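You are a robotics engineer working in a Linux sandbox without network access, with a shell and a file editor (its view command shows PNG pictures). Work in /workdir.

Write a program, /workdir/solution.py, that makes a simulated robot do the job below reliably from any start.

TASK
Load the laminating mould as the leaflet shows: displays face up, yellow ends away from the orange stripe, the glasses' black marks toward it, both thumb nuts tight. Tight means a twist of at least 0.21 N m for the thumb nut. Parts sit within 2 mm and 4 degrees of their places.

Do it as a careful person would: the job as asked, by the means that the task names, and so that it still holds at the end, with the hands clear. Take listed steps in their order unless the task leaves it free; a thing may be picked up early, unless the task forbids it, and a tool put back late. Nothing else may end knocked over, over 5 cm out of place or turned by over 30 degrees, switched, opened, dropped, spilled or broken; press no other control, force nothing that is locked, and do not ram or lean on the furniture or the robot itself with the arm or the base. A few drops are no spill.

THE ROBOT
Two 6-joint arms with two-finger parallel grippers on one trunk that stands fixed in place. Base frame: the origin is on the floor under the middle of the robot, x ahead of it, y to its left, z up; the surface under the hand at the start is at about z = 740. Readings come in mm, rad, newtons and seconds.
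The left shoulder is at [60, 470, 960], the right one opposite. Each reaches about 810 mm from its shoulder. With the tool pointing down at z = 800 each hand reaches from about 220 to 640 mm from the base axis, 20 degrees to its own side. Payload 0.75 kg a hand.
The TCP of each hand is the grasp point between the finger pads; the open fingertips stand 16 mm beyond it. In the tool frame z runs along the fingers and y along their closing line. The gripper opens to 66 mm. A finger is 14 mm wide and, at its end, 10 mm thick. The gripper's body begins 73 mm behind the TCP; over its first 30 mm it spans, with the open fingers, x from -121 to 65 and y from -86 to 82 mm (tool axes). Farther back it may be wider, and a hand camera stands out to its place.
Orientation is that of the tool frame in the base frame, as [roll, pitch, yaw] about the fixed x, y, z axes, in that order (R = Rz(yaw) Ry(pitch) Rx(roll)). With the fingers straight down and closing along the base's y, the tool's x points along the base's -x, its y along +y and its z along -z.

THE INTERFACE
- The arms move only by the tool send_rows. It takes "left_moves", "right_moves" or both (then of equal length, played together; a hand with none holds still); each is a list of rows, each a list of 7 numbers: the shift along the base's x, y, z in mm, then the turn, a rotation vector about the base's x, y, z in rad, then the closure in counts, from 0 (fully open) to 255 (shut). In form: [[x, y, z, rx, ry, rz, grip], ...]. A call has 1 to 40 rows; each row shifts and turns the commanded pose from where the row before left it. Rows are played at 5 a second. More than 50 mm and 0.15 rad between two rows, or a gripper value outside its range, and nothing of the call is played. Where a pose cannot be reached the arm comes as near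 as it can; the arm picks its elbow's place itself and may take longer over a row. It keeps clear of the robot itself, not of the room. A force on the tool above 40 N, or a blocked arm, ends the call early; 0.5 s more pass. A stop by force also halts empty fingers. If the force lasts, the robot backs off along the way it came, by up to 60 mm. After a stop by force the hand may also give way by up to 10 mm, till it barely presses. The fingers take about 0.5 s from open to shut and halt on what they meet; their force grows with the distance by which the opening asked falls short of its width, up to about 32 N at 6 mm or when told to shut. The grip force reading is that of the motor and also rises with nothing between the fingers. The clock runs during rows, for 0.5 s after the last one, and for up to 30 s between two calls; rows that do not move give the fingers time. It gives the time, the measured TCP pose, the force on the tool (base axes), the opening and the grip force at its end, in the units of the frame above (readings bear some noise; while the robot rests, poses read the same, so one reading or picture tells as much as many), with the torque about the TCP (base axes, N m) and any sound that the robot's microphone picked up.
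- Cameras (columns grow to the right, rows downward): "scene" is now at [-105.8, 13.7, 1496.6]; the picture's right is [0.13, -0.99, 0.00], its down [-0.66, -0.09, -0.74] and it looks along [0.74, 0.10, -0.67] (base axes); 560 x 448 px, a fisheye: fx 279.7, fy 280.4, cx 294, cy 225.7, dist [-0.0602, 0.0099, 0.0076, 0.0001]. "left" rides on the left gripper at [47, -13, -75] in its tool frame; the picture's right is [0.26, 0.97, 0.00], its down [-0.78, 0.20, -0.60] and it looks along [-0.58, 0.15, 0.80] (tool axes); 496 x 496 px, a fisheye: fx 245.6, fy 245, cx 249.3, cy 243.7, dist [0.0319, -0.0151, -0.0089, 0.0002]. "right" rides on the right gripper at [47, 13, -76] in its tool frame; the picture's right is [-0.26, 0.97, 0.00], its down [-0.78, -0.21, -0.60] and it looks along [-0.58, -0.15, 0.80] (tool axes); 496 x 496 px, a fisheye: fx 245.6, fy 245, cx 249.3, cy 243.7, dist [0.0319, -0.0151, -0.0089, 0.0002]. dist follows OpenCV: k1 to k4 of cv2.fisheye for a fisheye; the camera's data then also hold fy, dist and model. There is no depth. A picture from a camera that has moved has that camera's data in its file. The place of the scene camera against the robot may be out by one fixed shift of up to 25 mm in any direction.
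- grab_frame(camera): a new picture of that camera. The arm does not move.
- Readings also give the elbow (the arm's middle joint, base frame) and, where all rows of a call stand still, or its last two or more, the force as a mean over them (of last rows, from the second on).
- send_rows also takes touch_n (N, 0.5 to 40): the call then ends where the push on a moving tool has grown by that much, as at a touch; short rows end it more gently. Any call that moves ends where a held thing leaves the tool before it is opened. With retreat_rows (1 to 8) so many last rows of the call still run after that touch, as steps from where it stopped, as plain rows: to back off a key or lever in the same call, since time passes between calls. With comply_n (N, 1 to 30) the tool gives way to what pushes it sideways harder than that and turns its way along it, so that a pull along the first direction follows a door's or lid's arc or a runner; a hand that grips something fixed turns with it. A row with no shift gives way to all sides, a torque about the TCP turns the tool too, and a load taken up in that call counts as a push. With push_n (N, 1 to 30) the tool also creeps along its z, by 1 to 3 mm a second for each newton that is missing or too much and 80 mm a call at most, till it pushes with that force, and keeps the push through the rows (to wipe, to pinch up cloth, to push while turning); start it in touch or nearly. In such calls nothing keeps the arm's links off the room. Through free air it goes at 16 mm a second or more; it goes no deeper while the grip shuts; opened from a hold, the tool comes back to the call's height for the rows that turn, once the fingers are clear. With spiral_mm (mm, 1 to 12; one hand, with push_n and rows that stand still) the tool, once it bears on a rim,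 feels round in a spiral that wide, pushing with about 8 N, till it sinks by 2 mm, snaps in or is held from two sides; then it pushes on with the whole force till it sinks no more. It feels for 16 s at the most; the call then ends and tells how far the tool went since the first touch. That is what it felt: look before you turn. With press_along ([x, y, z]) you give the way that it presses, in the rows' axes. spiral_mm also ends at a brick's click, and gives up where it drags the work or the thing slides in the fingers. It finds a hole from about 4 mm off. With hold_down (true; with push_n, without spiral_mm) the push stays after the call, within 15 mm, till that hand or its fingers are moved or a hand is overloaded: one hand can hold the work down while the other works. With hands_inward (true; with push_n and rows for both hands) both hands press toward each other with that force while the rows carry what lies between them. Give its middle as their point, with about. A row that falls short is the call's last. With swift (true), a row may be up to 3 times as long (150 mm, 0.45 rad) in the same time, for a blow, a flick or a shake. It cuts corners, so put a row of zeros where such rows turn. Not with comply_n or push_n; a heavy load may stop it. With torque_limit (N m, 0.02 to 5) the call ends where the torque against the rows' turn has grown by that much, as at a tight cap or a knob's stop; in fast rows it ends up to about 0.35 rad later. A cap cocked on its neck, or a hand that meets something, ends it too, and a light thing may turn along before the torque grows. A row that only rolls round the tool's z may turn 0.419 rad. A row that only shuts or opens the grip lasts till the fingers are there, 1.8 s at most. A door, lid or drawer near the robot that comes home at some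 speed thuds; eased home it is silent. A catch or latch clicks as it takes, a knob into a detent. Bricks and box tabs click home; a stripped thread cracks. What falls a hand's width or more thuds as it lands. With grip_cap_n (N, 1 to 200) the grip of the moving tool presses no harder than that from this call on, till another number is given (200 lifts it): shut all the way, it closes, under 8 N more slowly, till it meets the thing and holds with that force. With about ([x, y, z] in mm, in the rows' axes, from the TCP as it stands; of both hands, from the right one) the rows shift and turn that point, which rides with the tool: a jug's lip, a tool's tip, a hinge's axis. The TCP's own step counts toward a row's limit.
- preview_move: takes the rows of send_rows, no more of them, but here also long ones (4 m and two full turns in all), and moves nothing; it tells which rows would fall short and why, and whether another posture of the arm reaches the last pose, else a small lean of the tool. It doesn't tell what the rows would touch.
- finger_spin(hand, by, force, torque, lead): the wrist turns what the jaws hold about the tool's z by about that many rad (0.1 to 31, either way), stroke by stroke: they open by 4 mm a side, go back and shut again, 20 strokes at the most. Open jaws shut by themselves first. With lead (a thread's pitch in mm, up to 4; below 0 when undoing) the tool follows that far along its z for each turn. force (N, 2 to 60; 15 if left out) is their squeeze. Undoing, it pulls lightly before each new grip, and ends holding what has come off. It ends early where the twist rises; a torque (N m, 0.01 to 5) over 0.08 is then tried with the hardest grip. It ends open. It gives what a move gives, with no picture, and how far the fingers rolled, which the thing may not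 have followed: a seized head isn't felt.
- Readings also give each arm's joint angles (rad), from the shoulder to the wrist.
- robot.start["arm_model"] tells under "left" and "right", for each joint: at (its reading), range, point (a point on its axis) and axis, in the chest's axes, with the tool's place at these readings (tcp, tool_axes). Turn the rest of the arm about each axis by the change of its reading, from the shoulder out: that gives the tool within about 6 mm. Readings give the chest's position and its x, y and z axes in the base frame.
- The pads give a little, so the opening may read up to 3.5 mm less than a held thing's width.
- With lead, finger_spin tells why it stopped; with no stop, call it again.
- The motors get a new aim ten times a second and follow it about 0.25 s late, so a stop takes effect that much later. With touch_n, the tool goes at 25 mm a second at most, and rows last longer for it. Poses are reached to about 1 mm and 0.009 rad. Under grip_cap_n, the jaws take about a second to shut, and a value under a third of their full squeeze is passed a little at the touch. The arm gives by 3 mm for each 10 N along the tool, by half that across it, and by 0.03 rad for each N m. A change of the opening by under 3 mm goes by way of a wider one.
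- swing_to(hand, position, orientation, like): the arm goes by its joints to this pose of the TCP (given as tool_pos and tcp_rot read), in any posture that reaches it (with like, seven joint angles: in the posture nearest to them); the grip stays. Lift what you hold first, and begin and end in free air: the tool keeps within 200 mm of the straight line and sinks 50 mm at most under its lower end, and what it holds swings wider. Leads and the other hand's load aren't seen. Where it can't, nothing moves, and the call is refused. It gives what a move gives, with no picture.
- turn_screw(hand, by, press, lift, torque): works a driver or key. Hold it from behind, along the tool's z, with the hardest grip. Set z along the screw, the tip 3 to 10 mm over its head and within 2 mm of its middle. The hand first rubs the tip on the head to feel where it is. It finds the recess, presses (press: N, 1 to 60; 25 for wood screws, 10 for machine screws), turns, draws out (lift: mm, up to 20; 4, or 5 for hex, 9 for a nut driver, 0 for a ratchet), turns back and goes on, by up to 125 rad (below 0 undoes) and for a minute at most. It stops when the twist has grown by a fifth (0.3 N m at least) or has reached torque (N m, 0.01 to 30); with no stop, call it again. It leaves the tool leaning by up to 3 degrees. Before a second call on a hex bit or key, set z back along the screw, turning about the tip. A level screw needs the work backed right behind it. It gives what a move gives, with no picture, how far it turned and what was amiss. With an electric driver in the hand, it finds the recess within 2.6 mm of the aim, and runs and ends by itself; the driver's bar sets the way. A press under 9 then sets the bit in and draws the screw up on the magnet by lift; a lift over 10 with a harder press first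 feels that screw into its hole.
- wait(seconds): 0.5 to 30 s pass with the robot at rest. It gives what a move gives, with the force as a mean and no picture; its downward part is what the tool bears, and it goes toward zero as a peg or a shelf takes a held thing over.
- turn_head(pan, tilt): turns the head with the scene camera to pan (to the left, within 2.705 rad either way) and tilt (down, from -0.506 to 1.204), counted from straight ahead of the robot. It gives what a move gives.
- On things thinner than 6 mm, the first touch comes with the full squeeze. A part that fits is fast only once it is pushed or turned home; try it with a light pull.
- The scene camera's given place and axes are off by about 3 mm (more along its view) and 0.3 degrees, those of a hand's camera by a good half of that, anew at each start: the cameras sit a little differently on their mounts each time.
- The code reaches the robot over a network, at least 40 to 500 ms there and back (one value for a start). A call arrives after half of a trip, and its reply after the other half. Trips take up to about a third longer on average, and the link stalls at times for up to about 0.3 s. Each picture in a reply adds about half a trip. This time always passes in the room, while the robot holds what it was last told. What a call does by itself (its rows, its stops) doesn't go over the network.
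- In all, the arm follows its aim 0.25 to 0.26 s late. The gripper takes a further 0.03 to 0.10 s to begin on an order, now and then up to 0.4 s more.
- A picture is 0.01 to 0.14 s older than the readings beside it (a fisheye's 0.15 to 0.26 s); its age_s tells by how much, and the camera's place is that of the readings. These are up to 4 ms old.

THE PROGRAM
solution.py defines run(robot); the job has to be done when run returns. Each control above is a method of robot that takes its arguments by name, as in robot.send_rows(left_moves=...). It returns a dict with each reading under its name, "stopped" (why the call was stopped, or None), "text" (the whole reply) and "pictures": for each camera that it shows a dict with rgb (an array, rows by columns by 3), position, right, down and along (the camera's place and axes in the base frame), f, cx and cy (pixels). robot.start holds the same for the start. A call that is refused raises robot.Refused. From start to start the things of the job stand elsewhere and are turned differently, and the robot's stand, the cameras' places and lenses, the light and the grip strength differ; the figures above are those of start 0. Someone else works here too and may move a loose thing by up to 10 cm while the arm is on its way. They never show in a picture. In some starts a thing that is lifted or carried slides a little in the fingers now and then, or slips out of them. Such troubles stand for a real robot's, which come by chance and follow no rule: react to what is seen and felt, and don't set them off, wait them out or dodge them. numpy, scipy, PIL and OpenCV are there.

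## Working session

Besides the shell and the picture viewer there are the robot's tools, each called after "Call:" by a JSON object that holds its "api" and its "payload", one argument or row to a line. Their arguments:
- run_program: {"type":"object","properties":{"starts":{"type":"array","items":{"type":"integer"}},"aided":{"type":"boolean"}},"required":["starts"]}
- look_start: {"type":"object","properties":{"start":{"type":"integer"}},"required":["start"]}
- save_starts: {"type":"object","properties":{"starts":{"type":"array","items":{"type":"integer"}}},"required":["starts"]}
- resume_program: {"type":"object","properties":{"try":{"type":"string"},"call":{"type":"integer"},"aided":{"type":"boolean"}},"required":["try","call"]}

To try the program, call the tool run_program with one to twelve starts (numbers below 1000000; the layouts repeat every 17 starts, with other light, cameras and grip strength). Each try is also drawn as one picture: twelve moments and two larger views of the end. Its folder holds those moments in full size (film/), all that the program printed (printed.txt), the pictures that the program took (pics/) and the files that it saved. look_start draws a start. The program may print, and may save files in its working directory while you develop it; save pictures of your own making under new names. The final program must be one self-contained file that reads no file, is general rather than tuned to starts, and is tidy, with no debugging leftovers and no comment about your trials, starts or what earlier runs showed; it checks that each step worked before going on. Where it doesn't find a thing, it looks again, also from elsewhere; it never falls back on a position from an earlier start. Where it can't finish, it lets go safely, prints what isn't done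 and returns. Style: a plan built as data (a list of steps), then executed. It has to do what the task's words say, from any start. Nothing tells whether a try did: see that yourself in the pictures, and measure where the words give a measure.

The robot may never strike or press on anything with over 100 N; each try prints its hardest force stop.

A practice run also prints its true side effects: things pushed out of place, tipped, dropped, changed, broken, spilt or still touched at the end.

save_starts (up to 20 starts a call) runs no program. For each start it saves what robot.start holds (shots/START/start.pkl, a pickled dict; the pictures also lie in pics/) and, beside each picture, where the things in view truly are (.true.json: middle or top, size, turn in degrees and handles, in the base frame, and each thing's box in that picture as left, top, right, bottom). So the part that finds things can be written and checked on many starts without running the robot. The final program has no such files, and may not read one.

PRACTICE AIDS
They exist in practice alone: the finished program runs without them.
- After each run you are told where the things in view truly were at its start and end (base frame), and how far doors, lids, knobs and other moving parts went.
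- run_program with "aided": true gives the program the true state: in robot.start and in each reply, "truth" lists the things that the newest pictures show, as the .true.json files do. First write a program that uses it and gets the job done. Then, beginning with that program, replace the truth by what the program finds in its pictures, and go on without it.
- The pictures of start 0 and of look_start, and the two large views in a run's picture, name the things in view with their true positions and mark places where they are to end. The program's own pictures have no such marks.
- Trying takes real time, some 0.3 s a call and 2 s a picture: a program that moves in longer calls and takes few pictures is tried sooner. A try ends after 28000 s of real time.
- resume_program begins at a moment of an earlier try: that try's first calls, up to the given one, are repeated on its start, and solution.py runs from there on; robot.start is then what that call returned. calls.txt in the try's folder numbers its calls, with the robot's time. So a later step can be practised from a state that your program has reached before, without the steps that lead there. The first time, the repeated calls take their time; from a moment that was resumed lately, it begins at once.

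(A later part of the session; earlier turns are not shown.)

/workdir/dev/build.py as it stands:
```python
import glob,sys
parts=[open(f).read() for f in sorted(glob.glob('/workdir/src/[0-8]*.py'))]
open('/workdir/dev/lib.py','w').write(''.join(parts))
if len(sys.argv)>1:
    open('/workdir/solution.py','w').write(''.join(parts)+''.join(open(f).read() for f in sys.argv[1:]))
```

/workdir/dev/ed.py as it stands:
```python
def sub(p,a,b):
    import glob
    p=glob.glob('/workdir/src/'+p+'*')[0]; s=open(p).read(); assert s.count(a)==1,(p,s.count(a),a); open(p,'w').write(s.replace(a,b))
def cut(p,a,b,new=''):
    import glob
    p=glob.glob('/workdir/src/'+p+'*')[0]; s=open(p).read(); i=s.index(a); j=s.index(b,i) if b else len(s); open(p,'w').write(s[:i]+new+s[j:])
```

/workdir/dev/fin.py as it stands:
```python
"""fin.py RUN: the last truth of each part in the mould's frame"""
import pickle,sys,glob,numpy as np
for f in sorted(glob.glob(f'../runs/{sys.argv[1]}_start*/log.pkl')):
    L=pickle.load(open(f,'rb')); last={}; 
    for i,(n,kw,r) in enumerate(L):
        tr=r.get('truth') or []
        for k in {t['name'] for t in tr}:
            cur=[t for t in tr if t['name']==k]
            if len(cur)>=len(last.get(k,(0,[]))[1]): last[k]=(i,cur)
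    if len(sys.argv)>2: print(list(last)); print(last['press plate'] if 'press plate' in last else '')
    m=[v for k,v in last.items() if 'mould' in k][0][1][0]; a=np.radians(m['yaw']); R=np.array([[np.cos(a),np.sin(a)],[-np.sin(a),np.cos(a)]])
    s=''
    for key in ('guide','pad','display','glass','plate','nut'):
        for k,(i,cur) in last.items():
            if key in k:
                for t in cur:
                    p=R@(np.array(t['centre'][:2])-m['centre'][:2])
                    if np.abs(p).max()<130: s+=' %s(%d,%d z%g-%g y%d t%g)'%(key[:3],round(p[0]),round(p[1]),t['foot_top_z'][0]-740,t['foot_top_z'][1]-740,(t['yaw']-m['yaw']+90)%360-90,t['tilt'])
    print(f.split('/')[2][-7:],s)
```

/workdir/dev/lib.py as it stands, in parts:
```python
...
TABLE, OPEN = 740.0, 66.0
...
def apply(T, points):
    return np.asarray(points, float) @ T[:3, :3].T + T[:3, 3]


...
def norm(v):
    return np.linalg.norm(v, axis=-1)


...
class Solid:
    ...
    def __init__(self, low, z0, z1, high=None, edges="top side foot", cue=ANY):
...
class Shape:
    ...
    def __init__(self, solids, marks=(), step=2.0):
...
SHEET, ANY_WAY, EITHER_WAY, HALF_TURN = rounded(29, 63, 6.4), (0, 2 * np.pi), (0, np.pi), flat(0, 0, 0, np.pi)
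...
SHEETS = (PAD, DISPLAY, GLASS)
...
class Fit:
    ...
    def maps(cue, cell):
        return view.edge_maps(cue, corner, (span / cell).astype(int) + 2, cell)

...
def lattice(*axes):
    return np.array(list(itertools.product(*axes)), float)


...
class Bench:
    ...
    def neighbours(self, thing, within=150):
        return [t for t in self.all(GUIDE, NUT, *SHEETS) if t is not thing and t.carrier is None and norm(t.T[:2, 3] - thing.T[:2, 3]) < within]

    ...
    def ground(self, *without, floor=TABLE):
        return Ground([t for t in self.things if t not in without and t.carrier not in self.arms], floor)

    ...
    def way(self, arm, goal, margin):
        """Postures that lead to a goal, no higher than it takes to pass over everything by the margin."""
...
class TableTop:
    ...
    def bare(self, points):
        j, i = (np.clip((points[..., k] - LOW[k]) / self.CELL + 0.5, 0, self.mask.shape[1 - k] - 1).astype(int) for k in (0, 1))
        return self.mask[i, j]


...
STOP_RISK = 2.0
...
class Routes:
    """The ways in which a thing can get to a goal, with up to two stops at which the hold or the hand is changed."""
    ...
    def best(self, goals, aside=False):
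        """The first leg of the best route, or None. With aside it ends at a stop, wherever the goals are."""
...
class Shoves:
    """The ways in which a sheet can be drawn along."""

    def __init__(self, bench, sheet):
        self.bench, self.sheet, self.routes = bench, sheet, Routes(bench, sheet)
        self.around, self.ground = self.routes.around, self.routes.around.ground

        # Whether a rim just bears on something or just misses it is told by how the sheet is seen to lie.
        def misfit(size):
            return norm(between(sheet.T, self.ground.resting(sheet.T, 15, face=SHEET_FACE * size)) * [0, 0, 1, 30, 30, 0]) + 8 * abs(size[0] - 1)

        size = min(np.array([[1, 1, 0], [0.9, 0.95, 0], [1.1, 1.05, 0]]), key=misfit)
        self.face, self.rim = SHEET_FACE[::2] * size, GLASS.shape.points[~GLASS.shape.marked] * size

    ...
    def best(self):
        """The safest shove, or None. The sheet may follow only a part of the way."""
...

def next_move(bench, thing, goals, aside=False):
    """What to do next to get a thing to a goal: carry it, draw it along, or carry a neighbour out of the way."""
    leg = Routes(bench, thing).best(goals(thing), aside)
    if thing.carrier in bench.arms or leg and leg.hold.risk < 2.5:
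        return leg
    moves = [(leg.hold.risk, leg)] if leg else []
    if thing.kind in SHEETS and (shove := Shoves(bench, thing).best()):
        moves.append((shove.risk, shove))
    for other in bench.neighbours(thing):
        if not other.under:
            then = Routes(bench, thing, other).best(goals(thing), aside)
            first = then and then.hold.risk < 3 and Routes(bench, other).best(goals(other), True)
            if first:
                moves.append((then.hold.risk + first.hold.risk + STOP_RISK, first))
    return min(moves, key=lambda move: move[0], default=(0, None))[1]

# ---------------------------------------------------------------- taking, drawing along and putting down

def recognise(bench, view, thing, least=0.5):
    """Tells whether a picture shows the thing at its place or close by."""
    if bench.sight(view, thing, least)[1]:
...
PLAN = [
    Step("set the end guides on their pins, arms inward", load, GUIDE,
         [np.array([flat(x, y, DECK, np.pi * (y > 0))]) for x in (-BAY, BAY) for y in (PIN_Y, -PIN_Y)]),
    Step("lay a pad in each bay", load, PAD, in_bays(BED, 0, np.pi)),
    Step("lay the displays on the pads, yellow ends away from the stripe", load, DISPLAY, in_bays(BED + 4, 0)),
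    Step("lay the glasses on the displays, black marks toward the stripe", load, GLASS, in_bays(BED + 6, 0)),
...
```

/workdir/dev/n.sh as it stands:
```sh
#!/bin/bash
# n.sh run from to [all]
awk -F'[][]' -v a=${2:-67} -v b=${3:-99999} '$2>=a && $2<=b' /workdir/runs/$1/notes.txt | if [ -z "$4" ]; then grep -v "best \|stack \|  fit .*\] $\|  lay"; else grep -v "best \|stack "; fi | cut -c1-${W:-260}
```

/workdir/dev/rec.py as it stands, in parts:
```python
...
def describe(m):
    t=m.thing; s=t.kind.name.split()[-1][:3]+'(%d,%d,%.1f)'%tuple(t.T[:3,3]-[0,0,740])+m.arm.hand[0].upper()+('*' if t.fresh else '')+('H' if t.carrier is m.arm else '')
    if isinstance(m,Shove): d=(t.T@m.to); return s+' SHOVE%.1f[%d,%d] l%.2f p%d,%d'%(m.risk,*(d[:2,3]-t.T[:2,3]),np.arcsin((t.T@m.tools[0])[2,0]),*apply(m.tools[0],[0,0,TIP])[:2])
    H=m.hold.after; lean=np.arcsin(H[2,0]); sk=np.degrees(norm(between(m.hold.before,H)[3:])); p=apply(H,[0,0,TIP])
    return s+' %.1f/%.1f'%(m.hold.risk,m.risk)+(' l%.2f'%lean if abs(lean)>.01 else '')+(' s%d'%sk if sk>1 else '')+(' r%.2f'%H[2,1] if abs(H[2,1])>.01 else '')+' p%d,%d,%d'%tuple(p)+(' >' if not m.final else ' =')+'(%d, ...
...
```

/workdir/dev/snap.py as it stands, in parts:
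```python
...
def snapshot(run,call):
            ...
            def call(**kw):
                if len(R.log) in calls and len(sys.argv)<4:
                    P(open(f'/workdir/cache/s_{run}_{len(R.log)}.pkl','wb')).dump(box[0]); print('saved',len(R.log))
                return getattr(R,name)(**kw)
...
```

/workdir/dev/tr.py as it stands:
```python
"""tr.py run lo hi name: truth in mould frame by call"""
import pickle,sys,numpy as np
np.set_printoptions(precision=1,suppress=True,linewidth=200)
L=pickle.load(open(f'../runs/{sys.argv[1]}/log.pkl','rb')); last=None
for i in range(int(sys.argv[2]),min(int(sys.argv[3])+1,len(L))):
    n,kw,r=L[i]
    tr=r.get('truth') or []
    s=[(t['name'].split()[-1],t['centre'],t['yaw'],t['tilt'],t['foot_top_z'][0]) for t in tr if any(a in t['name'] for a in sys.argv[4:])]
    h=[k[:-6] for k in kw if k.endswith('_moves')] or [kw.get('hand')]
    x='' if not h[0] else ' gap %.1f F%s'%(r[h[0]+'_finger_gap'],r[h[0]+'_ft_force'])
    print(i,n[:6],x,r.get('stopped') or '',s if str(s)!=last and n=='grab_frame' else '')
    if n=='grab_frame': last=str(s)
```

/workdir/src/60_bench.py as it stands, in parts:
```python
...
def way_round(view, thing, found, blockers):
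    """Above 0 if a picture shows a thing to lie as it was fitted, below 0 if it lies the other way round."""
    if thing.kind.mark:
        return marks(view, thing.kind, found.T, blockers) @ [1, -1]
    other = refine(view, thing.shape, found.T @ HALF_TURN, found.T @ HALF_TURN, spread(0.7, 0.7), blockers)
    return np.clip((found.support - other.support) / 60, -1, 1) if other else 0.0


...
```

```bash
cd /workdir/dev; cat ../src/70_holds.py ../src/72_routes.py; python v2.py 027_63:458,470,484,507 | tail -1
```

```text
# ---------------------------------------------------------------- ways to hold a thing

@dataclass
class Grip:
    """How a kind of thing is held."""
    width: float            # between the fingers
    force: float            # N
    press: float            # how much deeper than its hold the hand is sent
    release: float          # the opening at which it is let go
    drop: float = 0.0       # how high over its place in the mould it is let go, to slide home on the pins or guides
    aside: float = 1.7      # how far to the side of that it may then be,
    above: float = 4.5      # and how far above
    seat: tuple = (2.2, 2.8)    # how far to the side of its place and above it the pictures may show it in the end


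GRIPS = {GUIDE: Grip(14.2, 20, 0, 22, 10, 1.9), PLATE: Grip(19.4, 40, 0, 34, 1, 3.4, 6.5, (3.2, 3.2)),
         NUT: Grip(29.8, 15, 0, OPEN, 0, 3.0, 1.7, (3.0, 2.5)), PAD: Grip(58, 10, 2.5, OPEN, 8, seat=(2.5, 3.5)),
         DISPLAY: Grip(58, 10, 2.5, OPEN, 5, seat=(2.2, 3.3)), GLASS: Grip(58, 10, 2.5, OPEN, 3.5, seat=(2.2, 2.4))}
GRIPS |= {NUT_ON_HEAD: Grip(29.8, 20, 0, 46), NUT_ON_RIM: Grip(29.8, 20, 0, 46), GUIDE_ON_END: Grip(14.2, 20, 0, 54),
          GUIDE_ON_HEAD: Grip(14.2, 20, 0, 36), GUIDE_ON_BACK: Grip(21.6, 20, 0, 42), GUIDE_ON_ARMS: Grip(21.6, 20, 0, 42)}
LEANS = (0, -0.15, 0.15, -0.3, 0.3, -0.45, 0.45, -0.6, -0.74, -0.87)


def tool_at(point, spin, lean):
    """The tool's pose with its fingertips' lowest edge at a point. Without spin the fingers close along y;
    they lean about that line, below 0 with the camera's side down."""
    R = turns(2, spin) @ turns(1, lean) @ DOWN
    return pose(R, np.array(point) - R @ [-7 * np.sign(lean), 0, TIP])


class Holds:
    """Poses of the tool in a thing's frame, before and after the jaws have turned the thing straight;
    the opening at which they come down, what they hold between them, and how risky each is."""

    def __init__(self, before, after, gap, width, risk):
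        self.before, self.after, self.gap, self.width, self.risk = (np.array(a) for a in (before, after, gap, width, risk))

    def __getitem__(self, i):
        return Holds(self.before[i], self.after[i], self.gap[i], self.width[i], self.risk[i])


def pinch(kind):
    """Where the fingertips go on a nut or a guide that may have tipped over, and the spins with which they can."""
    point = apply(kind.stance, (0, 0, 10.3) if kind.upright is NUT else (8, 0, 10.8))
    return np.r_[point[:2], max(point[2] - 4, 2.5)], np.arange(12) * np.pi / 6 if kind is NUT_ON_HEAD else (0, np.pi)


@functools.cache
def righting_holds(kind):
    """The holds in which a thing that has tipped over can be given a quarter turn, and be put down as the next kind."""
    lying, floor, grip, found = kind if kind.righted.tipped else kind.upright, Ground([], 0), GRIPS[kind], []
    for spin, lean in lattice(pinch(kind)[1], np.arange(-0.96, 1, 0.04)):
        tool = inv(lying.stance) @ tool_at(pinch(lying)[0], np.pi * (spin >= np.pi), lean)
        before, after = flat(0, 0, 0, spin % np.pi) @ kind.stance @ tool, kind.righted.stance @ tool
        room = floor.over_hand(np.array([before, after]), grip.release).min()
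        found += [(before, after, grip.release, grip.width, 1 / room)] if room > 1 else []
    return Holds(*zip(*found))


@functools.cache
def holds(kind, plain=False):
    """The ways to hold a kind of thing; the plain ones are those for a thing that lies clear of others."""
    found = []

    def offer(point, spins, gap, risk, skew=0.0, roll=0.0, width=GRIPS[kind].width):
        for spin, lean in itertools.product(spins, LEANS) if risk <= (0 if plain else 3.5) else ():
            after = pose(turns(1, roll), (0, 0, -29 * abs(roll))) @ tool_at(point, spin, lean)
            before = shift(*point) @ flat(0, 0, 0, skew) @ inv(shift(*point)) @ after
            droop = (0.3 + abs(lean)) * abs(point[1]) / 4 * (kind in SHEETS and lean != 0)
            found.append((before, after, gap, width, risk + (8 if kind is PLATE else 1.6) * lean ** 2 + droop))

    along, across = (0, np.pi), (np.pi / 2, -np.pi / 2)
    if kind in SHEETS:
        for y, skew, roll in itertools.product((0, -10, 10, -20, 20, -32, 32), (0, -0.11, 0.11, -0.22, 0.22), (0, -0.06, 0.06, -0.12, 0.12)):
            offer((0, y, 0), across, OPEN, (y / 25) ** 2 + 40 * skew ** 2 + 80 * roll ** 2, skew, roll)
    elif kind is GUIDE:
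        for x, z, gap, skew in itertools.product((0, -9, 9), (8, 12), (34, 24), (0, -0.3, 0.3, -0.6, 0.6)):
            if gap > 30 or not skew:
                offer((x, 0, z), along, gap + 15 * abs(skew), abs(x) / 25 + (z - 8) / 8 + (34 - gap) / 25 + 3 * skew ** 2, skew)
        for x, z, skew in itertools.product((-33.2, 33.2), (8, 12), (0, -0.3, 0.3)):
            offer((x, 7, z), along, 48, 2.6 + (z - 8) / 8 + 3 * skew ** 2, skew, width=28.1)
    elif kind.tipped:
        offer(*pinch(kind), GRIPS[kind].release, 0)
    elif kind is PLATE:
        offer((0, 0, 17), across, 40, 0)
        offer((0, 0, 19), along, OPEN, 3.5, width=63.6)
    else:
        for gap in (46, 38):
            offer((0, 0, 6), np.arange(12) * np.pi / 6, gap, (46 - gap) / 25)
    return Holds(*zip(*found))


def reach(arm, tools, lift=28):
    """How risky it is to work at each pose of the tool: endless if it, or the place above it, is at the arm's limits."""
    outward = 4 * unit((tools[..., :3, 3] - arm.linkage.shoulder) * [1, 1, 0])
    low, high = (arm.solve(poses(tools[..., :3, :3], tools[..., :3, 3] + outward + [0, 0, up])) for up in (-3, lift))
    room = np.minimum(arm.linkage.room(low), arm.linkage.room(high))
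    risk = 0.6 * np.exp(-np.maximum(room, 0) / 0.06) + 2.5 * near_trunk(tools)
    return np.where((room > 0) & (np.abs(high - low).max(-1) < 0.5), risk, np.inf)


class Surroundings:
    """What stands about a thing that is to be taken or put down."""

    def __init__(self, bench, thing, *without):
        others = [other for other in bench.things if other not in (thing, *without) and other.carrier not in bench.arms]
        self.thing, self.ground = thing, Ground(others)
        self.loose = Ground([other for other in others if other.kind not in (REST, MOULD) and other.carrier is None], 0)

    def risk(self, arm, tools, gap, width):
        """How risky it is for the fingers to come down, or to open, at each pose of the tool."""
        risk = reach(arm, tools)
        if self.thing.kind is PLATE:
            risk += (np.maximum(norm((tools[..., :3, 3] - arm.linkage.shoulder)[..., :2]) - 560, 0) / 50) ** 2
        gap, width = np.broadcast_to(gap, risk.shape), np.broadcast_to(width, risk.shape)
        for opening, held in set(zip(gap[risk < np.inf], width[risk < np.inf])):
            chosen = (risk < np.inf) & (gap == opening) & (width == held)
            risk[chosen] += self.crowding(tools[chosen], opening, held)
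        return risk

    def crowding(self, tools, gap, width):
        kind = self.thing.kind
        tips = fingertips(gap, width)
        near, wide = (self.ground.over(tools, tips, grow) for grow in (1, 3))
        hand = self.ground.over_hand(tools, gap) - GRIPS[kind].press
        risk = np.where(hand > 0, 0.5 * np.exp(-np.maximum(hand, 0) / 4), np.inf)
        if kind not in SHEETS:
            return np.where(near > -1, risk + 0.8 * (wide < 0) + 0.8 * (near < 0), np.inf)
        bite = kind.height + np.minimum(self.ground.over(tools, fingertips(width + 1), 1), near + 1.5)
        risk += np.interp(bite, (0, 1, 3), (3, 0.5, 0)) + 1.0 * (kind.height + wide < -1.5)
        risk += np.interp(bite, (2.2, 3.5), (2, 0)) * np.abs(tools[:, 2, 0])
        on_another, kept_down = (self.loose.over(tools, both_fingers(np.array([[0, 0, TIP]]), span), 0) < 7 for span in (0, gap + 7))
        risk += 6 * (on_another & ~kept_down)       # the jaws would close on two sheets
        return np.where(bite > -0.2, risk + 2.0 * (self.loose.over(tools, tips, 2) < GRIPS[kind].press + 0.5), np.inf)

# ---------------------------------------------------------------- routes: which hand, which hold, and which stops on the way

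STOP_RISK = 2.0


def free_spots(bench, around, kind, count=350):
    """Poses in which a thing would stand firmly and clear of others: on the table, the sheet rest or the press plate."""
    here, draw = np.r_[around.thing.T[:2, 3], yaw_of(around.thing.T)], bench.random.uniform
    places = np.r_[here + draw(-1, 1, (25, 3)) * [25, 25, 0.2], draw([*LOW, -np.pi], [*HIGH, np.pi], (6000, 3))]
    places = places[bench.top.bare(places) & (around.loose.height(places, 18) == 0)]
    yaws, places = places[:, 2], places * [1, 1, 0]
    spots, under = poses(turns(2, yaws), places), skin(kind.shape)
    points = np.float32(under @ np.swapaxes(spots[:, :3, :3], 1, 2) + places[:, None])
    spots[:, 2, 3] = z = (around.ground.height(points, 3) - under[:, 2]).max(1)
    touching = around.ground.height(points) - under[:, 2] > z[:, None] - 0.7
    firm = np.ones(len(spots), bool)
    for way in disc(0, 0, 1, 8):
        extent = under[:, :2] @ way
        firm &= np.where(touching, extent, 0).max(1) >= min(11, 0.9 * extent[under[:, 2] == under[:, 2].min()].max())
    off_mould = Ground([bench.mould], 0).height(points, 12).max(1) == 0
    on_plate = (kind is NUT) & (np.abs(z - TABLE - 41) < 5)
    clear = bench.top.bare(points).all(1) & (around.loose.height(points, 18).max(1) == 0) & (off_mould | on_plate)
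    return spots[firm & clear][:count]


def spots_across(bench, around):
    """Poses in which a sheet or the plate would lie crosswise on the mould, where both hands get at it."""
    ways = (-np.pi / 2, np.pi / 2)
    if around.thing.kind is PLATE:
        return np.array([bench.mould.T @ flat(x, 0, DECK + GUIDE.height, way) for x, way in lattice((-30, -15, 0, 15, 30), ways)])
    offered = lattice((-6, 0, 6), (-0.3, -0.15, 0, 0.15, 0.3), ways)
    return np.array([around.ground.resting(bench.mould.T @ flat(0, y, BED, skew + way), 25) for y, skew, way in offered])


@dataclass
class Leg:
    """One carry: the hand, its hold, which way up it puts the thing and where."""
    risk: float
    thing: Thing
    arm: Arm
    hold: Holds
    kind: Kind
    to: np.ndarray
    final: bool


class Routes:
    """The ways in which a thing can get to a goal, with up to two stops at which the hold or the hand is changed."""

    def __init__(self, bench, thing, *without, righting=True):
        self.bench, self.thing, self.without = bench, thing, without
        self.kind = thing.kind.righted if righting and thing.carrier not in bench.arms else thing.kind
        self.around = Surroundings(bench, thing, *without)
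        self.plain = holds(self.kind, True)

    def spots(self):
        spots = free_spots(self.bench, self.around, self.kind)
        return np.r_[spots, spots_across(self.bench, self.around)] if self.kind in (PLATE, *SHEETS) else spots

    def at_spots(self):
        return {arm: self.setting(arm, self.spots, self.plain) for arm in self.bench.arms}

    def setting(self, arm, places, held):
        """The risk of putting the thing down, for each place and each hold."""
        gap = np.minimum(GRIPS[self.kind].release - GRIPS[self.kind].width + held.width, OPEN)
        return self.around.risk(arm, places[:, None] @ held.after, gap, held.width)

    def finishing(self, arm, goals, held):
        """The same for the goals, where the hand should be upright: for a nut it has to be."""
        lean = np.arccos(np.clip(-held.after[:, 2, 2], -1, 1))
        risk = self.setting(arm, shift(z=GRIPS[self.kind].drop) @ goals, held) + 2.5 * lean ** 2
        return np.where((lean > 0.12) & (self.kind is NUT), np.inf, risk)

    def remaining(self, goals):
        """For each spot, the risk of getting from it to a goal."""
        if self.kind.tipped:
            then = righting_holds(self.kind)
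            tools = self.spots[:, None] @ then.before
            risks = [self.around.risk(arm, tools, then.gap, then.width) + then.risk for arm in self.bench.arms]
            return STOP_RISK + np.min(risks, (0, 2))
        left = np.full(len(self.spots), np.inf)
        for _ in range(2):
            ways = []
            for arm, at in self.at_spots.items():
                onward = np.minimum(self.finishing(arm, goals, self.plain).min(0), (at + left[:, None]).min(0, initial=np.inf))
                ways.append((at + self.plain.risk + onward).min(1))
            left = STOP_RISK + np.minimum(*ways)
        return left

    def takings(self, arm):
        """The better holds in which a hand can take the thing where it lies, each with its whole risk."""
        offered = holds(self.kind) if self.kind is self.thing.kind else righting_holds(self.thing.kind)
        risk = offered.risk + self.around.risk(arm, self.thing.T @ offered.before, offered.gap, offered.width)
        risk += self.thing.misses * self.bench.random.uniform(0.5, 1.5, len(risk))
        order = np.argsort(risk)[:np.isfinite(risk).sum()]
        order = order[np.sort(np.unique(offered.after[order, :3, :3].round(3).reshape(len(order), 9), axis=0, return_index=True)[1])]
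        found = offered[order]
        found.risk = risk[order]
        return found

    def safest(self, arm, held, places, onward, final, far=1500):
        """The best pair of a hold and a place; a way as long as far counts as one unit of risk."""
        risk = held.risk + onward + norm(places[:, None, :2, 3] - self.thing.T[:2, 3]) / far
        place, hold = np.unravel_index(risk.argmin(), risk.shape)
        return Leg(risk.min(), self.thing, arm, held[hold], self.kind, places[place], final)

    def best(self, goals, aside=False):
        """The first leg of the best route, or None. With aside it ends at a stop, wherever the goals are."""
        carrier, legs, askance, hanging = self.thing.carrier, [], False, False
        if carrier in self.bench.arms:
            held = inv(self.thing.local)
            askance, hanging = norm(held[2, :3] - carrier.hold.after[2, :3]) > 0.11, held[2, 3] - carrier.hold.after[2, 3] > 7
            held[2, 3] -= min(apply(held, fingertips(carrier.gap))[:, 2].min(), 0)
            choices = {carrier: Holds([held], [held], [OPEN], [carrier.hold.width], [0.0])}
        else:
            choices = {arm: self.takings(arm) for arm in self.bench.arms}
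        choices, far = {arm: held for arm, held in choices.items() if len(held.risk)}, 40 if hanging else 1500
        for arm, held in choices.items() if not (aside or self.kind.tipped) else ():
            legs.append(self.safest(arm, held, goals, self.finishing(arm, goals, held) + 4 * askance, True, far))
        least = min((held.risk.min() for held in choices.values()), default=np.inf)
        if min((leg.risk for leg in legs), default=np.inf) > least + STOP_RISK + 0.5 and len(self.spots):
            left = np.minimum(self.remaining(goals), 50 if aside or carrier in self.bench.arms else np.inf)
            left[aside & (norm(self.spots[:, :2, 3] - self.bench.mould.T[:2, 3]) < 80)] = np.inf
            for arm, held in choices.items():
                legs.append(self.safest(arm, held, self.spots, self.setting(arm, shift(z=2) @ self.spots, held) + left[:, None], False, far))
        leg = min((leg for leg in legs if leg.risk < np.inf), key=lambda leg: leg.risk, default=None)
        if self.kind is not self.thing.kind and (leg is None or leg.hold.risk > 2.5):       # it needs more room to be righted
            return Routes(self.bench, self.thing, *self.without, righting=False).best(goals, aside) or leg
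        return leg
```

View /workdir/pics/a.png

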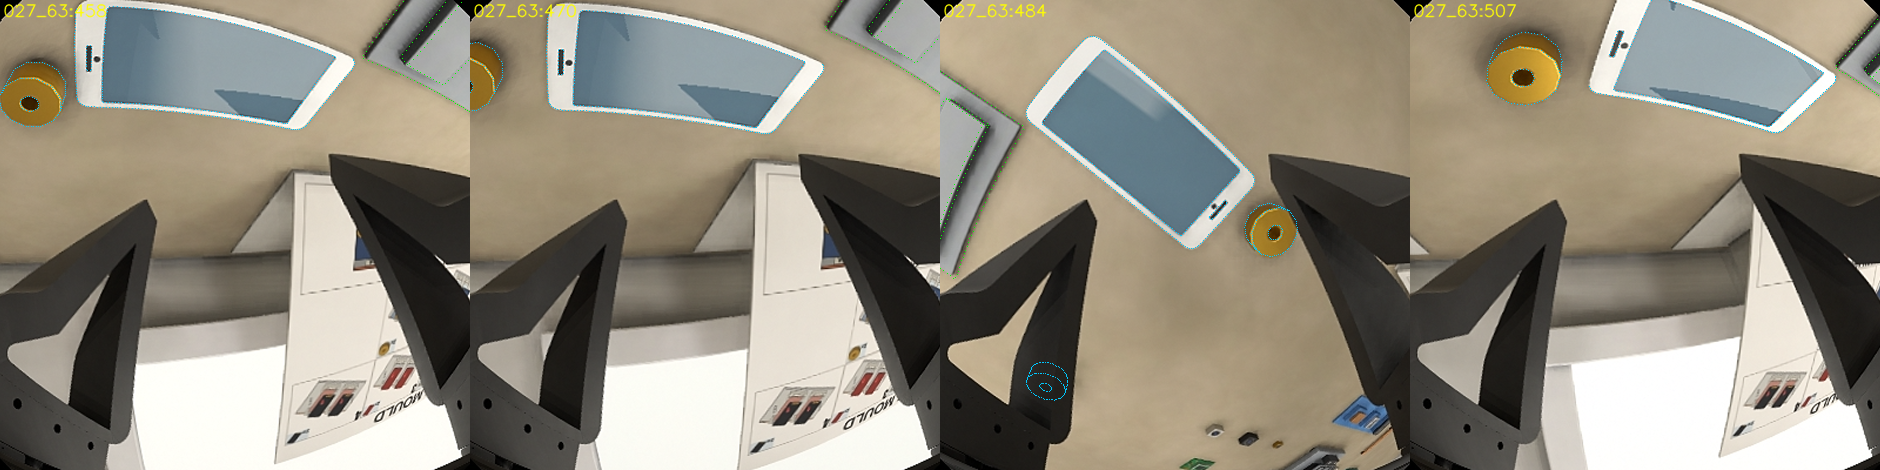

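```bash
cd /workdir/dev; W=150 ./n.sh 027_start63 0 1500 | grep -E "MOVE|TROUBLE" | grep -v '\*' | grep -E "gla|TROUBLE" | cut -c1-100 | awk -F'[][]' '$2<385 || $2>620' | head -50; tail -3 ../runs/027_start63/calls.txt; python tr.py 027_start63 0 70 glass rest display pad | grep '\[(' | tail -1 | cut -c1-600; cat snap.py so.py
```

```text
[95] TROUBLE the end guide is not where it should be
[174] TROUBLE the pad is not where it should be
[237] MOVE gla(586,57,13.5)L SHOVE2.7[-76,24] l-0.45 p5,43
[287] TROUBLE the display is not seated
[303] TROUBLE the display is not seated
[321] TROUBLE the display is not seated
[338] MOVE gla(516,80,8.9)L 0.9/1.5 r-0.06 p0,0,-1 =(366,76,29)
[346] MOVE gla(516,80,27.8)LH 0.0/0.1 r-0.06 p0,8,2 =(366,76,29)
[357] MOVE gla(657,-90,2.3)R SHOVE15.5[1,-79] l-0.60 p10,20
[371] MOVE gla(664,-159,1.0)R SHOVE16.1[19,0] l-0.60 p-4,20
[383] MOVE gla(684,-157,0.1)R SHOVE17.3[-19,-6] l-0.60 p-4,42
[630] MOVE gla(673,-160,0.2)R SHOVE37.5[-11,-16] l-0.45 p8,20
[642] MOVE gla(662,-174,0.3)R 12.4/15.1 l-0.87 s12 p0,15,5 >(365,28,30)
[650] MOVE gla(670,-170,12.9)RH 0.0/2.4 l-0.92 r-0.01 p0,19,5 >(365,28,30)
[657] MOVE gla(365,29,31.9)L 0.0/0.1 p0,0,0 =(364,-19,30)
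[666] MOVE gla(362,30,45.8)LH 0.0/0.1 p0,1,0 =(364,-19,30)
912 2462.5 s grab_frame
913 2465.4 s send_rows
914 2472.6 s send_rows
68 grab_f   [('pad', [554.0, 403.0, 750.0], 79.0, 12, 740.0), ('pad', [631.0, 293.0, 751.0], 80.0, 8, 740.0), ('display', [516.0, 220.0, 750.0], 70.0, 8, 740.0), ('display', [625.0, 67.0, 752.0], 49.0, 0, 751.0), ('glass', [585.0, 60.0, 754.0], -7.0, 2, 751.0), ('glass', [657.0, -89.0, 743.0], -176.0, 4, 740.0)]
"""snap.py RUN call[,call]: replays and stores the Bench as it is when that call is about to be made; load(run,call) gives it under lib."""
import pickle,sys,numpy as np,functools
from replay import *
NAMES='BOARD REST MOULD GUIDE PAD DISPLAY GLASS PLATE NUT'.split()
def full(run): return run if 'start' in run else run.replace('_','_start')
def snapshot(run,call):
    import lib
    class U(pickle.Unpickler):
        def find_class(s,m,n): return super().find_class('lib' if m=='sol' else m,n)
        def persistent_load(s,p):
            if p[0]=='robot': return None
            k=getattr(lib,p[1]); return k if p[0]=='kind' else k.shape if p[0]=='shape' else k.tracked
    if not hasattr(lib,'note'): lib.note=lambda *a:None
    lib.D6=np.array([1,1,1,57.3,57.3,57.3])
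    exec(open('rec.py').read().split('class _Rec')[0],lib.__dict__)
    return U(open(f'/workdir/cache/s_{full(run)}_{call}.pkl','rb')).load()
if __name__=='__main__':
    run=full(sys.argv[1]); calls=sorted(map(int,sys.argv[2].split(',')))
    G,R=program(run,stop=calls[-1]+1); box=[]
    init=G['Bench'].__init__
    def i2(s,r): box.append(s); init(s,r)
    G['Bench'].__init__=i2
    class P(pickle.Pickler):
        def persistent_id(s,o):
            if isinstance(o,(Replay,Tap)): return ('robot',)
            for n in NAMES:
                k=G[n]
                if o is k: return ('kind',n)
                if o is k.shape: return ('shape',n)
                if o is k.tracked: return ('tracked',n)
    if len(sys.argv)>3:
        def d2(bench,views,kinds,low=None,high=None,_d=G['discover']):
            if len(R.log)>=calls[0]:
                bench.views=views,low,high; P(open(f'/workdir/cache/s_{run}_{calls[0]}.pkl','wb')).dump(bench); print('saved views',len(R.log)); raise End()
            return _d(bench,views,kinds,*([low,high] if low is not None else []))
        G['discover']=d2; R.stop=len(R.full)
    class Tap:
        start=R.start; Refused=R.Refused
        def __getattr__(s,name):
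            def call(**kw):
                if len(R.log) in calls and len(sys.argv)<4:
                    P(open(f'/workdir/cache/s_{run}_{len(R.log)}.pkl','wb')).dump(box[0]); print('saved',len(R.log))
                return getattr(R,name)(**kw)
            return call
    try: G['run'](Tap())
    except End: pass
"""so.py RUN CALL: stores bench and views at the first discover_on_top at/after CALL (cache name: that CALL)"""
import pickle,sys,numpy as np
from replay import *
from snap import full
run=full(sys.argv[1]); call=int(sys.argv[2])
G,R=program(run)
NAMES=[n for n,k in G.items() if isinstance(k,G['Kind'])]
class P(pickle.Pickler):
    def persistent_id(s,o):
        if isinstance(o,Replay): return ('robot',)
        for n in NAMES:
            k=G[n]
            if o is k: return ('kind',n)
            if o is k.shape: return ('shape',n)
            if 'tracked' in k.__dict__ and o is k.tracked: return ('tracked',n)
def d2(bench,views,kind,low,high,_d=G['discover_on_top']):
    if len(R.log)>=call:
        for v in views: v.known_ridges={}
        bench.views=views,kind,low,high; P(open(f'/workdir/cache/s_{run}_{call}.pkl','wb')).dump(bench); print('saved',len(R.log)); raise End()
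    return _d(bench,views,kind,low,high)
G['discover_on_top']=d2
try: G['run'](R)
except End: pass
```

```bash
cd /workdir/dev; export OMP_NUM_THREADS=1 OPENBLAS_NUM_THREADS=1; python build.py; time python snap.py 027_63 358,372,384,457; cat ../src/55_ground.py | sed -n 1,109p; cat sv.py
```

```text
saved 358
saved 372
saved 384
saved 457

# ---------------------------------------------------------------- room to move

def along_edges(corners, step):
    """Points on the lines between all corners of a convex body, one for each cell of that size."""
    pairs = np.array(list(itertools.combinations(corners, 2)))
    t = np.linspace(0, 1, 2 + int(2 * norm(pairs[:, 0] - pairs[:, 1]).max() / step))[:, None]
    points = np.r_[corners, (pairs[:, :1] + t * (pairs[:, 1:] - pairs[:, :1])).reshape(-1, 3)]
    return points[np.unique(np.floor(points / step), axis=0, return_index=True)[1]]


@functools.cache
def skin(shape):
    """Points on the underside of a shape."""
    low, high = shape.corners.min(0), shape.corners.max(0)
    grid = lattice(*(np.linspace(a + 0.3, b - 0.3, int((b - a) / 6) + 2) for a, b in zip(low[:2], high[:2])), (0,))
    columns = grid[:, None] + np.outer(np.arange(0, high[2]), [0, 0, 1])
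    inside = shape.depth(columns.reshape(-1, 3) + [0, 0, 0.05]).reshape(len(grid), -1) > 0
    return columns[np.arange(len(grid)), inside.argmax(1)][inside.any(1)]


def lattice(*axes):
    return np.array(list(itertools.product(*axes)), float)


TIP = 16.5
FINGERTIP = lattice(np.linspace(-7, 7, 5), np.linspace(0, 10, 4), (TIP, 10, 3))
FINGER = np.vstack([along_edges(part, 8.0) for part in FINGER_PARTS])
FINGER = np.r_[FINGER[FINGER[:, 2] < 0], lattice((-7, 0, 7), (0, 5, 10), (-4, -11))]
BODY = lattice(np.linspace(-121, 65, 12), np.linspace(-86, 86, 11), (-73, -103))


SHEET_FACE = lattice(np.linspace(-28.7, 28.7, 29), np.linspace(-62.7, 62.7, 41), (0,))
SHEET_FACE = SHEET_FACE[norm(np.maximum(np.abs(SHEET_FACE[:, :2]) - [22.6, 56.6], 0)) < 6.4]


def both_fingers(points, gap):
    return np.r_[on_finger(points, 1, gap), on_finger(points, -1, gap)]


def fingertips(*gaps):
    return np.vstack([both_fingers(FINGERTIP, gap) for gap in gaps])


def near_trunk(tools):
    """Whether the hand comes so near to the robot's body that the arm may stop short."""
    return tools[..., 0, :] @ [-30, 0, -80, 1] < 262


class Ground:
    """A map of the things' heights, one cell to a millimetre."""

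    CORNER, SIZE = np.array([50, -850]), (900, 1700)

    def __init__(self, things, floor=TABLE):
        self.maps = {0: np.full(self.SIZE, floor, np.float32)}
        for thing in things:
            self.paint(thing.shape, thing.T)

    def paint(self, shape, T):
        for solid in shape.solids:
            corners = apply(T, solid.points)[:, :2] - self.CORNER
            low, high = np.maximum(corners.min(0).astype(int), 0), np.minimum(corners.max(0).astype(int) + 2, self.SIZE)
            if (high <= low).any():
                continue
            inside = np.zeros(high - low, np.uint8)
            cv2.fillConvexPoly(inside, cv2.convexHull(np.rint((corners - low)[:, ::-1]).astype(np.int32)), 1)
            i, j = np.nonzero(inside)
            planes = solid.planes * [1, 1, 1, -1] @ inv(T)
            planes = planes[planes[:, 2] > 0.3]
            z = (-(np.c_[i, j] + low + self.CORNER) @ planes[:, :2].T - planes[:, 3]) / planes[:, 2]
            np.maximum.at(self.maps[0], (i + low[0], j + low[1]), z.min(1, initial=apply(T, solid.points)[:, 2].max()))

    def height(self, points, grow=0):
        """The greatest height within grow mm of each point."""
        if grow not in self.maps:
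            self.maps[grow] = cv2.dilate(self.maps[0], cv2.getStructuringElement(cv2.MORPH_ELLIPSE, (2 * grow + 1,) * 2))
        i, j = (np.clip(points[..., k] + (0.5 - self.CORNER[k]), 0, self.SIZE[k] - 1).astype(np.int32) for k in (0, 1))
        return self.maps[grow][i, j]

    def over(self, T, points, grow):
        """For each pose, how high the points that ride on it stay over the ground."""
        least = []
        for part in np.array_split(np.float32(T).reshape(-1, 4, 4), 1 + T.size * len(points) // 4_000_000):
            placed = np.float32(points) @ np.swapaxes(part[:, :3, :3], 1, 2) + part[:, None, :3, 3]
            least.append((placed[..., 2] - self.height(placed, grow)).min(-1))
        return np.concatenate(least).reshape(T.shape[:-2])[()]

    def over_hand(self, T, gap, grow=2):
        """The same for the hand without its fingertips."""
        return np.minimum(self.over(T, both_fingers(FINGER, gap), grow + 1), self.over(T, BODY, 12) - 4)

    def over_all(self, T, gap, load=None, grow=12):
        points = fingertips(gap)
        if load is not None:
            points = np.r_[points, load]
        return np.minimum(self.over(T, points, grow), self.over_hand(T, gap, grow - 1))

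    def resting(self, T, stiffness, load=(0, 0, 0), face=SHEET_FACE):
        """The pose near T in which a sheet lies on the ground, when it is loaded at a point; stiffness keeps its tilt near that of T."""
        points = apply(T, face)
        rises = np.float32(np.c_[self.height(points) - T[2, 3], T[:2, 3] - points[:, :2]])
        start = slope = -T[:2, 2] / T[2, 2]
        for step in (0.025, 0.006, 0.0015):
            slopes = slope + step * lattice(range(-4, 5), range(-4, 5))
            heights = (np.float32(np.c_[np.ones(len(slopes)), slopes]) @ rises.T).max(1)
            best = (heights + slopes @ (T[:2, :3] @ load) + stiffness * norm(slopes - start) ** 2).argmin()
            slope = slopes[best]
        return pose(rot(np.cross(T[:3, 2], unit(np.r_[-slope, 1]))) @ T[:3, :3], T[:3, 3] + [0, 0, heights[best]])
"""sv.py RUN...: stores the bench and views just before the guides are sought (call 1 in the cache name)"""
import pickle,sys,numpy as np
from replay import *
from snap import NAMES,full
for run in sys.argv[1:]:
    run=full(run)
    G,R=program(run); 
    class P(pickle.Pickler):
        def persistent_id(s,o):
            if isinstance(o,Replay): return ('robot',)
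            for n in NAMES:
                k=G[n]
                if o is k: return ('kind',n)
                if o is k.shape: return ('shape',n)
                if hasattr(k,'tracked') and o is k.tracked: return ('tracked',n)
    def d2(bench,views,kinds,*a,_d=G['discover']):
        if G['BOARD'] in kinds and len(views)>1:
            truth={}
            for n,kw,r in R.log:
                for x in r.get('truth',[]): truth[(x['name'],tuple(np.round(x['centre'])))]=x
            for v in views: v.known_ridges={}
            for a in bench.arms: a.reply=None
            bench.views=views; bench.truth=list(truth.values()); P(open(f'/workdir/cache/s_{run}_1.pkl','wb')).dump(bench); print('saved views',run,len(R.log),len(truth)); raise End()
        return _d(bench,views,kinds,*a)
    G['discover']=d2
    try: G['run'](R)
    except End: pass
    del G,R
real	6m3.789s
user	6m2.875s
sys	0m2.866s
```

```bash
cd /workdir/dev; export OMP_NUM_THREADS=1 OPENBLAS_NUM_THREADS=1; cat > top.py <<'E'
"""top.py run call[,call]: height map of the belief"""
from snap import *
import lib,cv2,time
from lib import *
def top(b,moves=()):
    g=b.ground().maps[0]; x0,x1,y0,y1=200,850,-550,550
    h=g[x0-50:x1-50,y0+850:y1+850]-TABLE
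    im=cv2.applyColorMap(np.uint8(np.clip(np.sqrt(np.maximum(h,0))*38,0,255)),cv2.COLORMAP_VIRIDIS)
    P=lattice(range(x0,x1),range(y0,y1),(0,)); bare=b.top.bare(P).reshape(x1-x0,-1)
    im[~bare&(h<=0)]=(60,60,60)
    for T in moves:
        p=apply(T,np.c_[SHEET,np.zeros(len(SHEET))]); cv2.polylines(im,[np.int32(np.c_[p[:,1]-y0,p[:,0]-x0])],True,(0,0,255))
    return np.ascontiguousarray(im[::-1,::-1])
if __name__=='__main__':
    ims=[top(snapshot(sys.argv[1],int(c)))[:, 300:1000] for c in sys.argv[2].split(',')]
    cv2.imwrite('../pics/a.png',np.hstack(ims))
E
python top.py 027_63 358,372
```

```text
(no output)
```

View /workdir/pics/a.png

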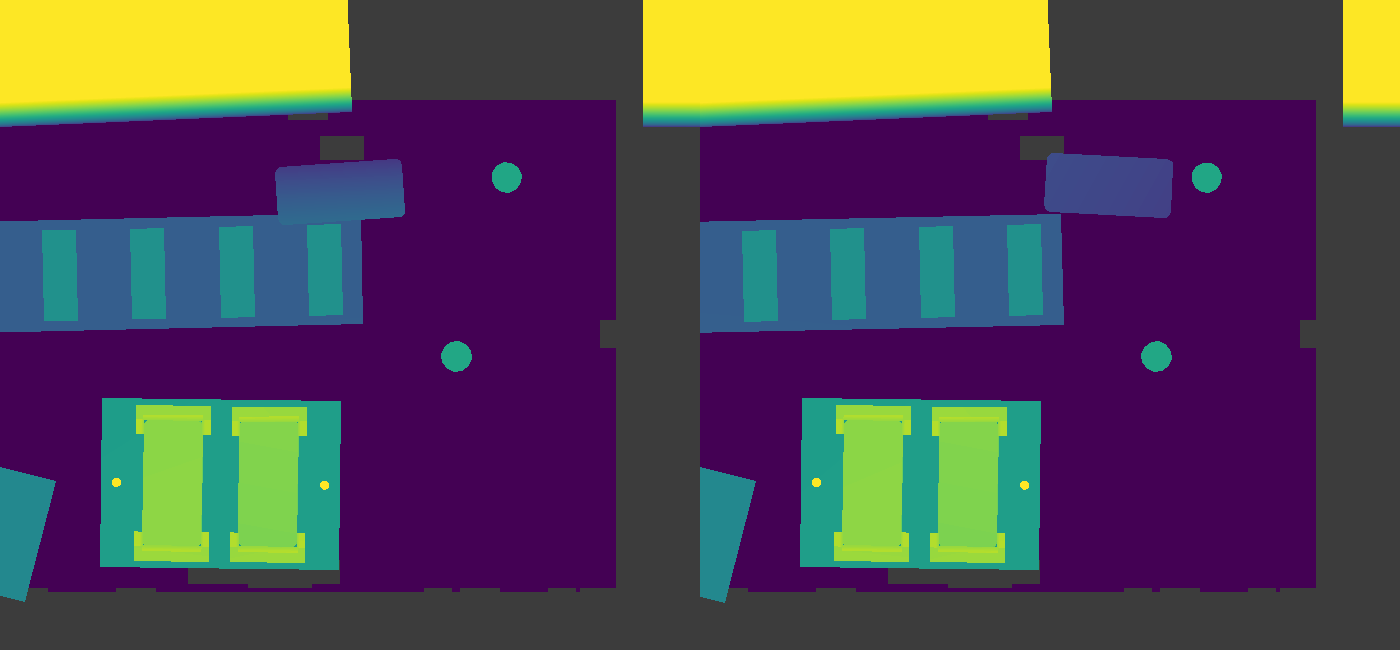

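```bash
cd /workdir/dev; export OMP_NUM_THREADS=1 OPENBLAS_NUM_THREADS=1; cat ../runs/02[3-7]*/notes.txt | grep -E "MOVE.*\* SHOVE" | grep -v "027_start63" | sed 's/.*SHOVE\([0-9.]*\).*/\1/' | sort -n | awk '{printf "%s ",$1}' | cut -c1-900; echo
cat > p.py <<'E'
from ed import *
sub('74','''    def __init__(self, bench, sheet):
        self.bench, self.sheet, self.routes = bench, sheet, Routes(bench, sheet)
''','''    def __init__(self, bench, sheet, *without):
        self.bench, self.sheet, self.routes = bench, sheet, Routes(bench, sheet, *without)
''')
cut('74','def next_move(',None,'''def next_move(bench, thing, goals, aside=False):
    """What to do next to get a thing to a goal: carry it, draw it along, or carry a neighbour out of the way."""
    def own_move(least_for_shove, *without):
        leg = Routes(bench, thing, *without).best(goals(thing), aside)
        risk = leg.hold.risk if leg else np.inf
        shove = thing.kind in SHEETS and risk > least_for_shove and Shoves(bench, thing, *without).best()
        return (shove.risk, shove) if shove and shove.risk < risk else (risk, leg)

    risk, move = own_move(np.inf if thing.carrier in bench.arms else 2.5)
    if thing.carrier in bench.arms or risk < 2.5:
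        return move
    clearing = [Routes(bench, other).best(goals(other), True) for other in bench.neighbours(thing) if not other.under]
    clearing = sorted((leg for leg in clearing if leg), key=lambda leg: norm((leg.thing.T - thing.T)[:2, 3]))
    for legs in [[leg] for leg in clearing] + [clearing] * (len(clearing) > 1):
        effort = sum(leg.hold.risk + STOP_RISK for leg in legs)
        then = own_move(2.5 if risk > effort + 5 else np.inf, *(leg.thing for leg in legs))[0] if effort < risk else np.inf
        if effort + then < risk:
            risk, move = effort + then, legs[0]
    return move
''')
E
python p.py; python build.py; cat > t72.py <<'E'
from snap import *
import lib,time
from lib import *
for c in map(int,sys.argv[2].split(',')):
    b=snapshot(sys.argv[1],c); th,place=b.task
    def goals(other):
        places=[place] if other is th else next(s.places for s in PLAN if s.kind is other.kind.upright)
        return b.mould.T@np.concatenate(places)
    t=time.time(); m=next_move(b,th,goals); print(c,lib.describe(m) if m else None,'%.1fs'%(time.time()-t))
    if isinstance(m,Leg) and m.thing is not th:
        m.thing.local=m.to
        for k in range(3):
            t=time.time(); m=next_move(b,th,goals); print('   then',lib.describe(m) if m else None,'%.1fs'%(time.time()-t))
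            if isinstance(m,Shove): th.local=th.T@m.to
            else: break
E
python t72.py 027_63 358,372,384,457
```

```text
0.0 0.0 0.0 0.0 0.0 0.0 0.1 0.1 0.1 0.1 0.1 0.1 0.1 0.1 0.1 0.1 0.1 0.1 0.1 0.1 0.1 1.7 1.9 1.9 2.2 2.2 2.4 2.5 2.6 2.6 2.6 2.6 2.7 2.7 2.7 2.7 2.8 2.8 2.8 2.9 3.0 3.0 3.0 3.0 3.1 3.1 3.1 3.2 3.2 3.2 3.3 3.3 3.3 3.3 3.3 3.3 3.3 3.3 3.3 3.3 3.3 3.4 3.6 3.6 3.6 3.6 3.7 3.7 3.8 3.8 3.8 4.0 4.1 4.3 4.3 4.5 4.5 4.5 4.8 4.9 5.0 5.2 5.2 5.3 5.5 6.3 6.5 13.4 13.4 13.4 13.4 15.3 15.5 16.1 17.1 18.3 19.2 20.5 21.0 22.2 23.1 23.9 25.6 26.5 28.2 28.4 29.6 30.2 31.8 32.6 33.6 35.6 36.4 37.6 39.6 

358 gla(657,-90,2.3)R SHOVE15.5[1,-79] l-0.60 p10,20 8.6s
372 nut(671,-257,-0.0)R 0.4/2.5 l-0.45 p6,0,9 >(555,-281,0) 16.1s
   then gla(664,-159,1.0)R SHOVE13.5[-2,-149] l-0.60 p-4,-3 7.2s
   then gla(662,-309,0.0)R SHOVE3.5[-59,-1] l-0.30 p-6,-2 15.3s
   then gla(602,-310,0.0)R 0.5/0.8 p0,0,0 =(365,-19,30) 0.6s
384 nut(671,-257,-0.1)R 0.4/2.4 l-0.45 p6,0,9 >(586,-300,0) 17.6s
   then gla(684,-157,0.1)R SHOVE6.4[-88,-64] l-0.60 p-4,-3 7.5s
   then gla(595,-222,0.0)R 0.9/1.1 p0,10,0 =(365,-19,30) 0.6s
457 nut(671,-257,-0.3)R 0.4/2.4 l0.45 p6,0,9 >(589,-314,0) 14.8s
   then gla(663,-175,0.6)R SHOVE11.6[-104,-33] l-0.45 p8,-3 6.4s
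   then gla(558,-209,0.0)R 0.5/0.7 p0,0,0 =(365,-19,30) 0.6s
```

```bash
cd /workdir/dev; python build.py rec.py; cp -r ../src ../cache/src_028
```

```text
(no output)
```

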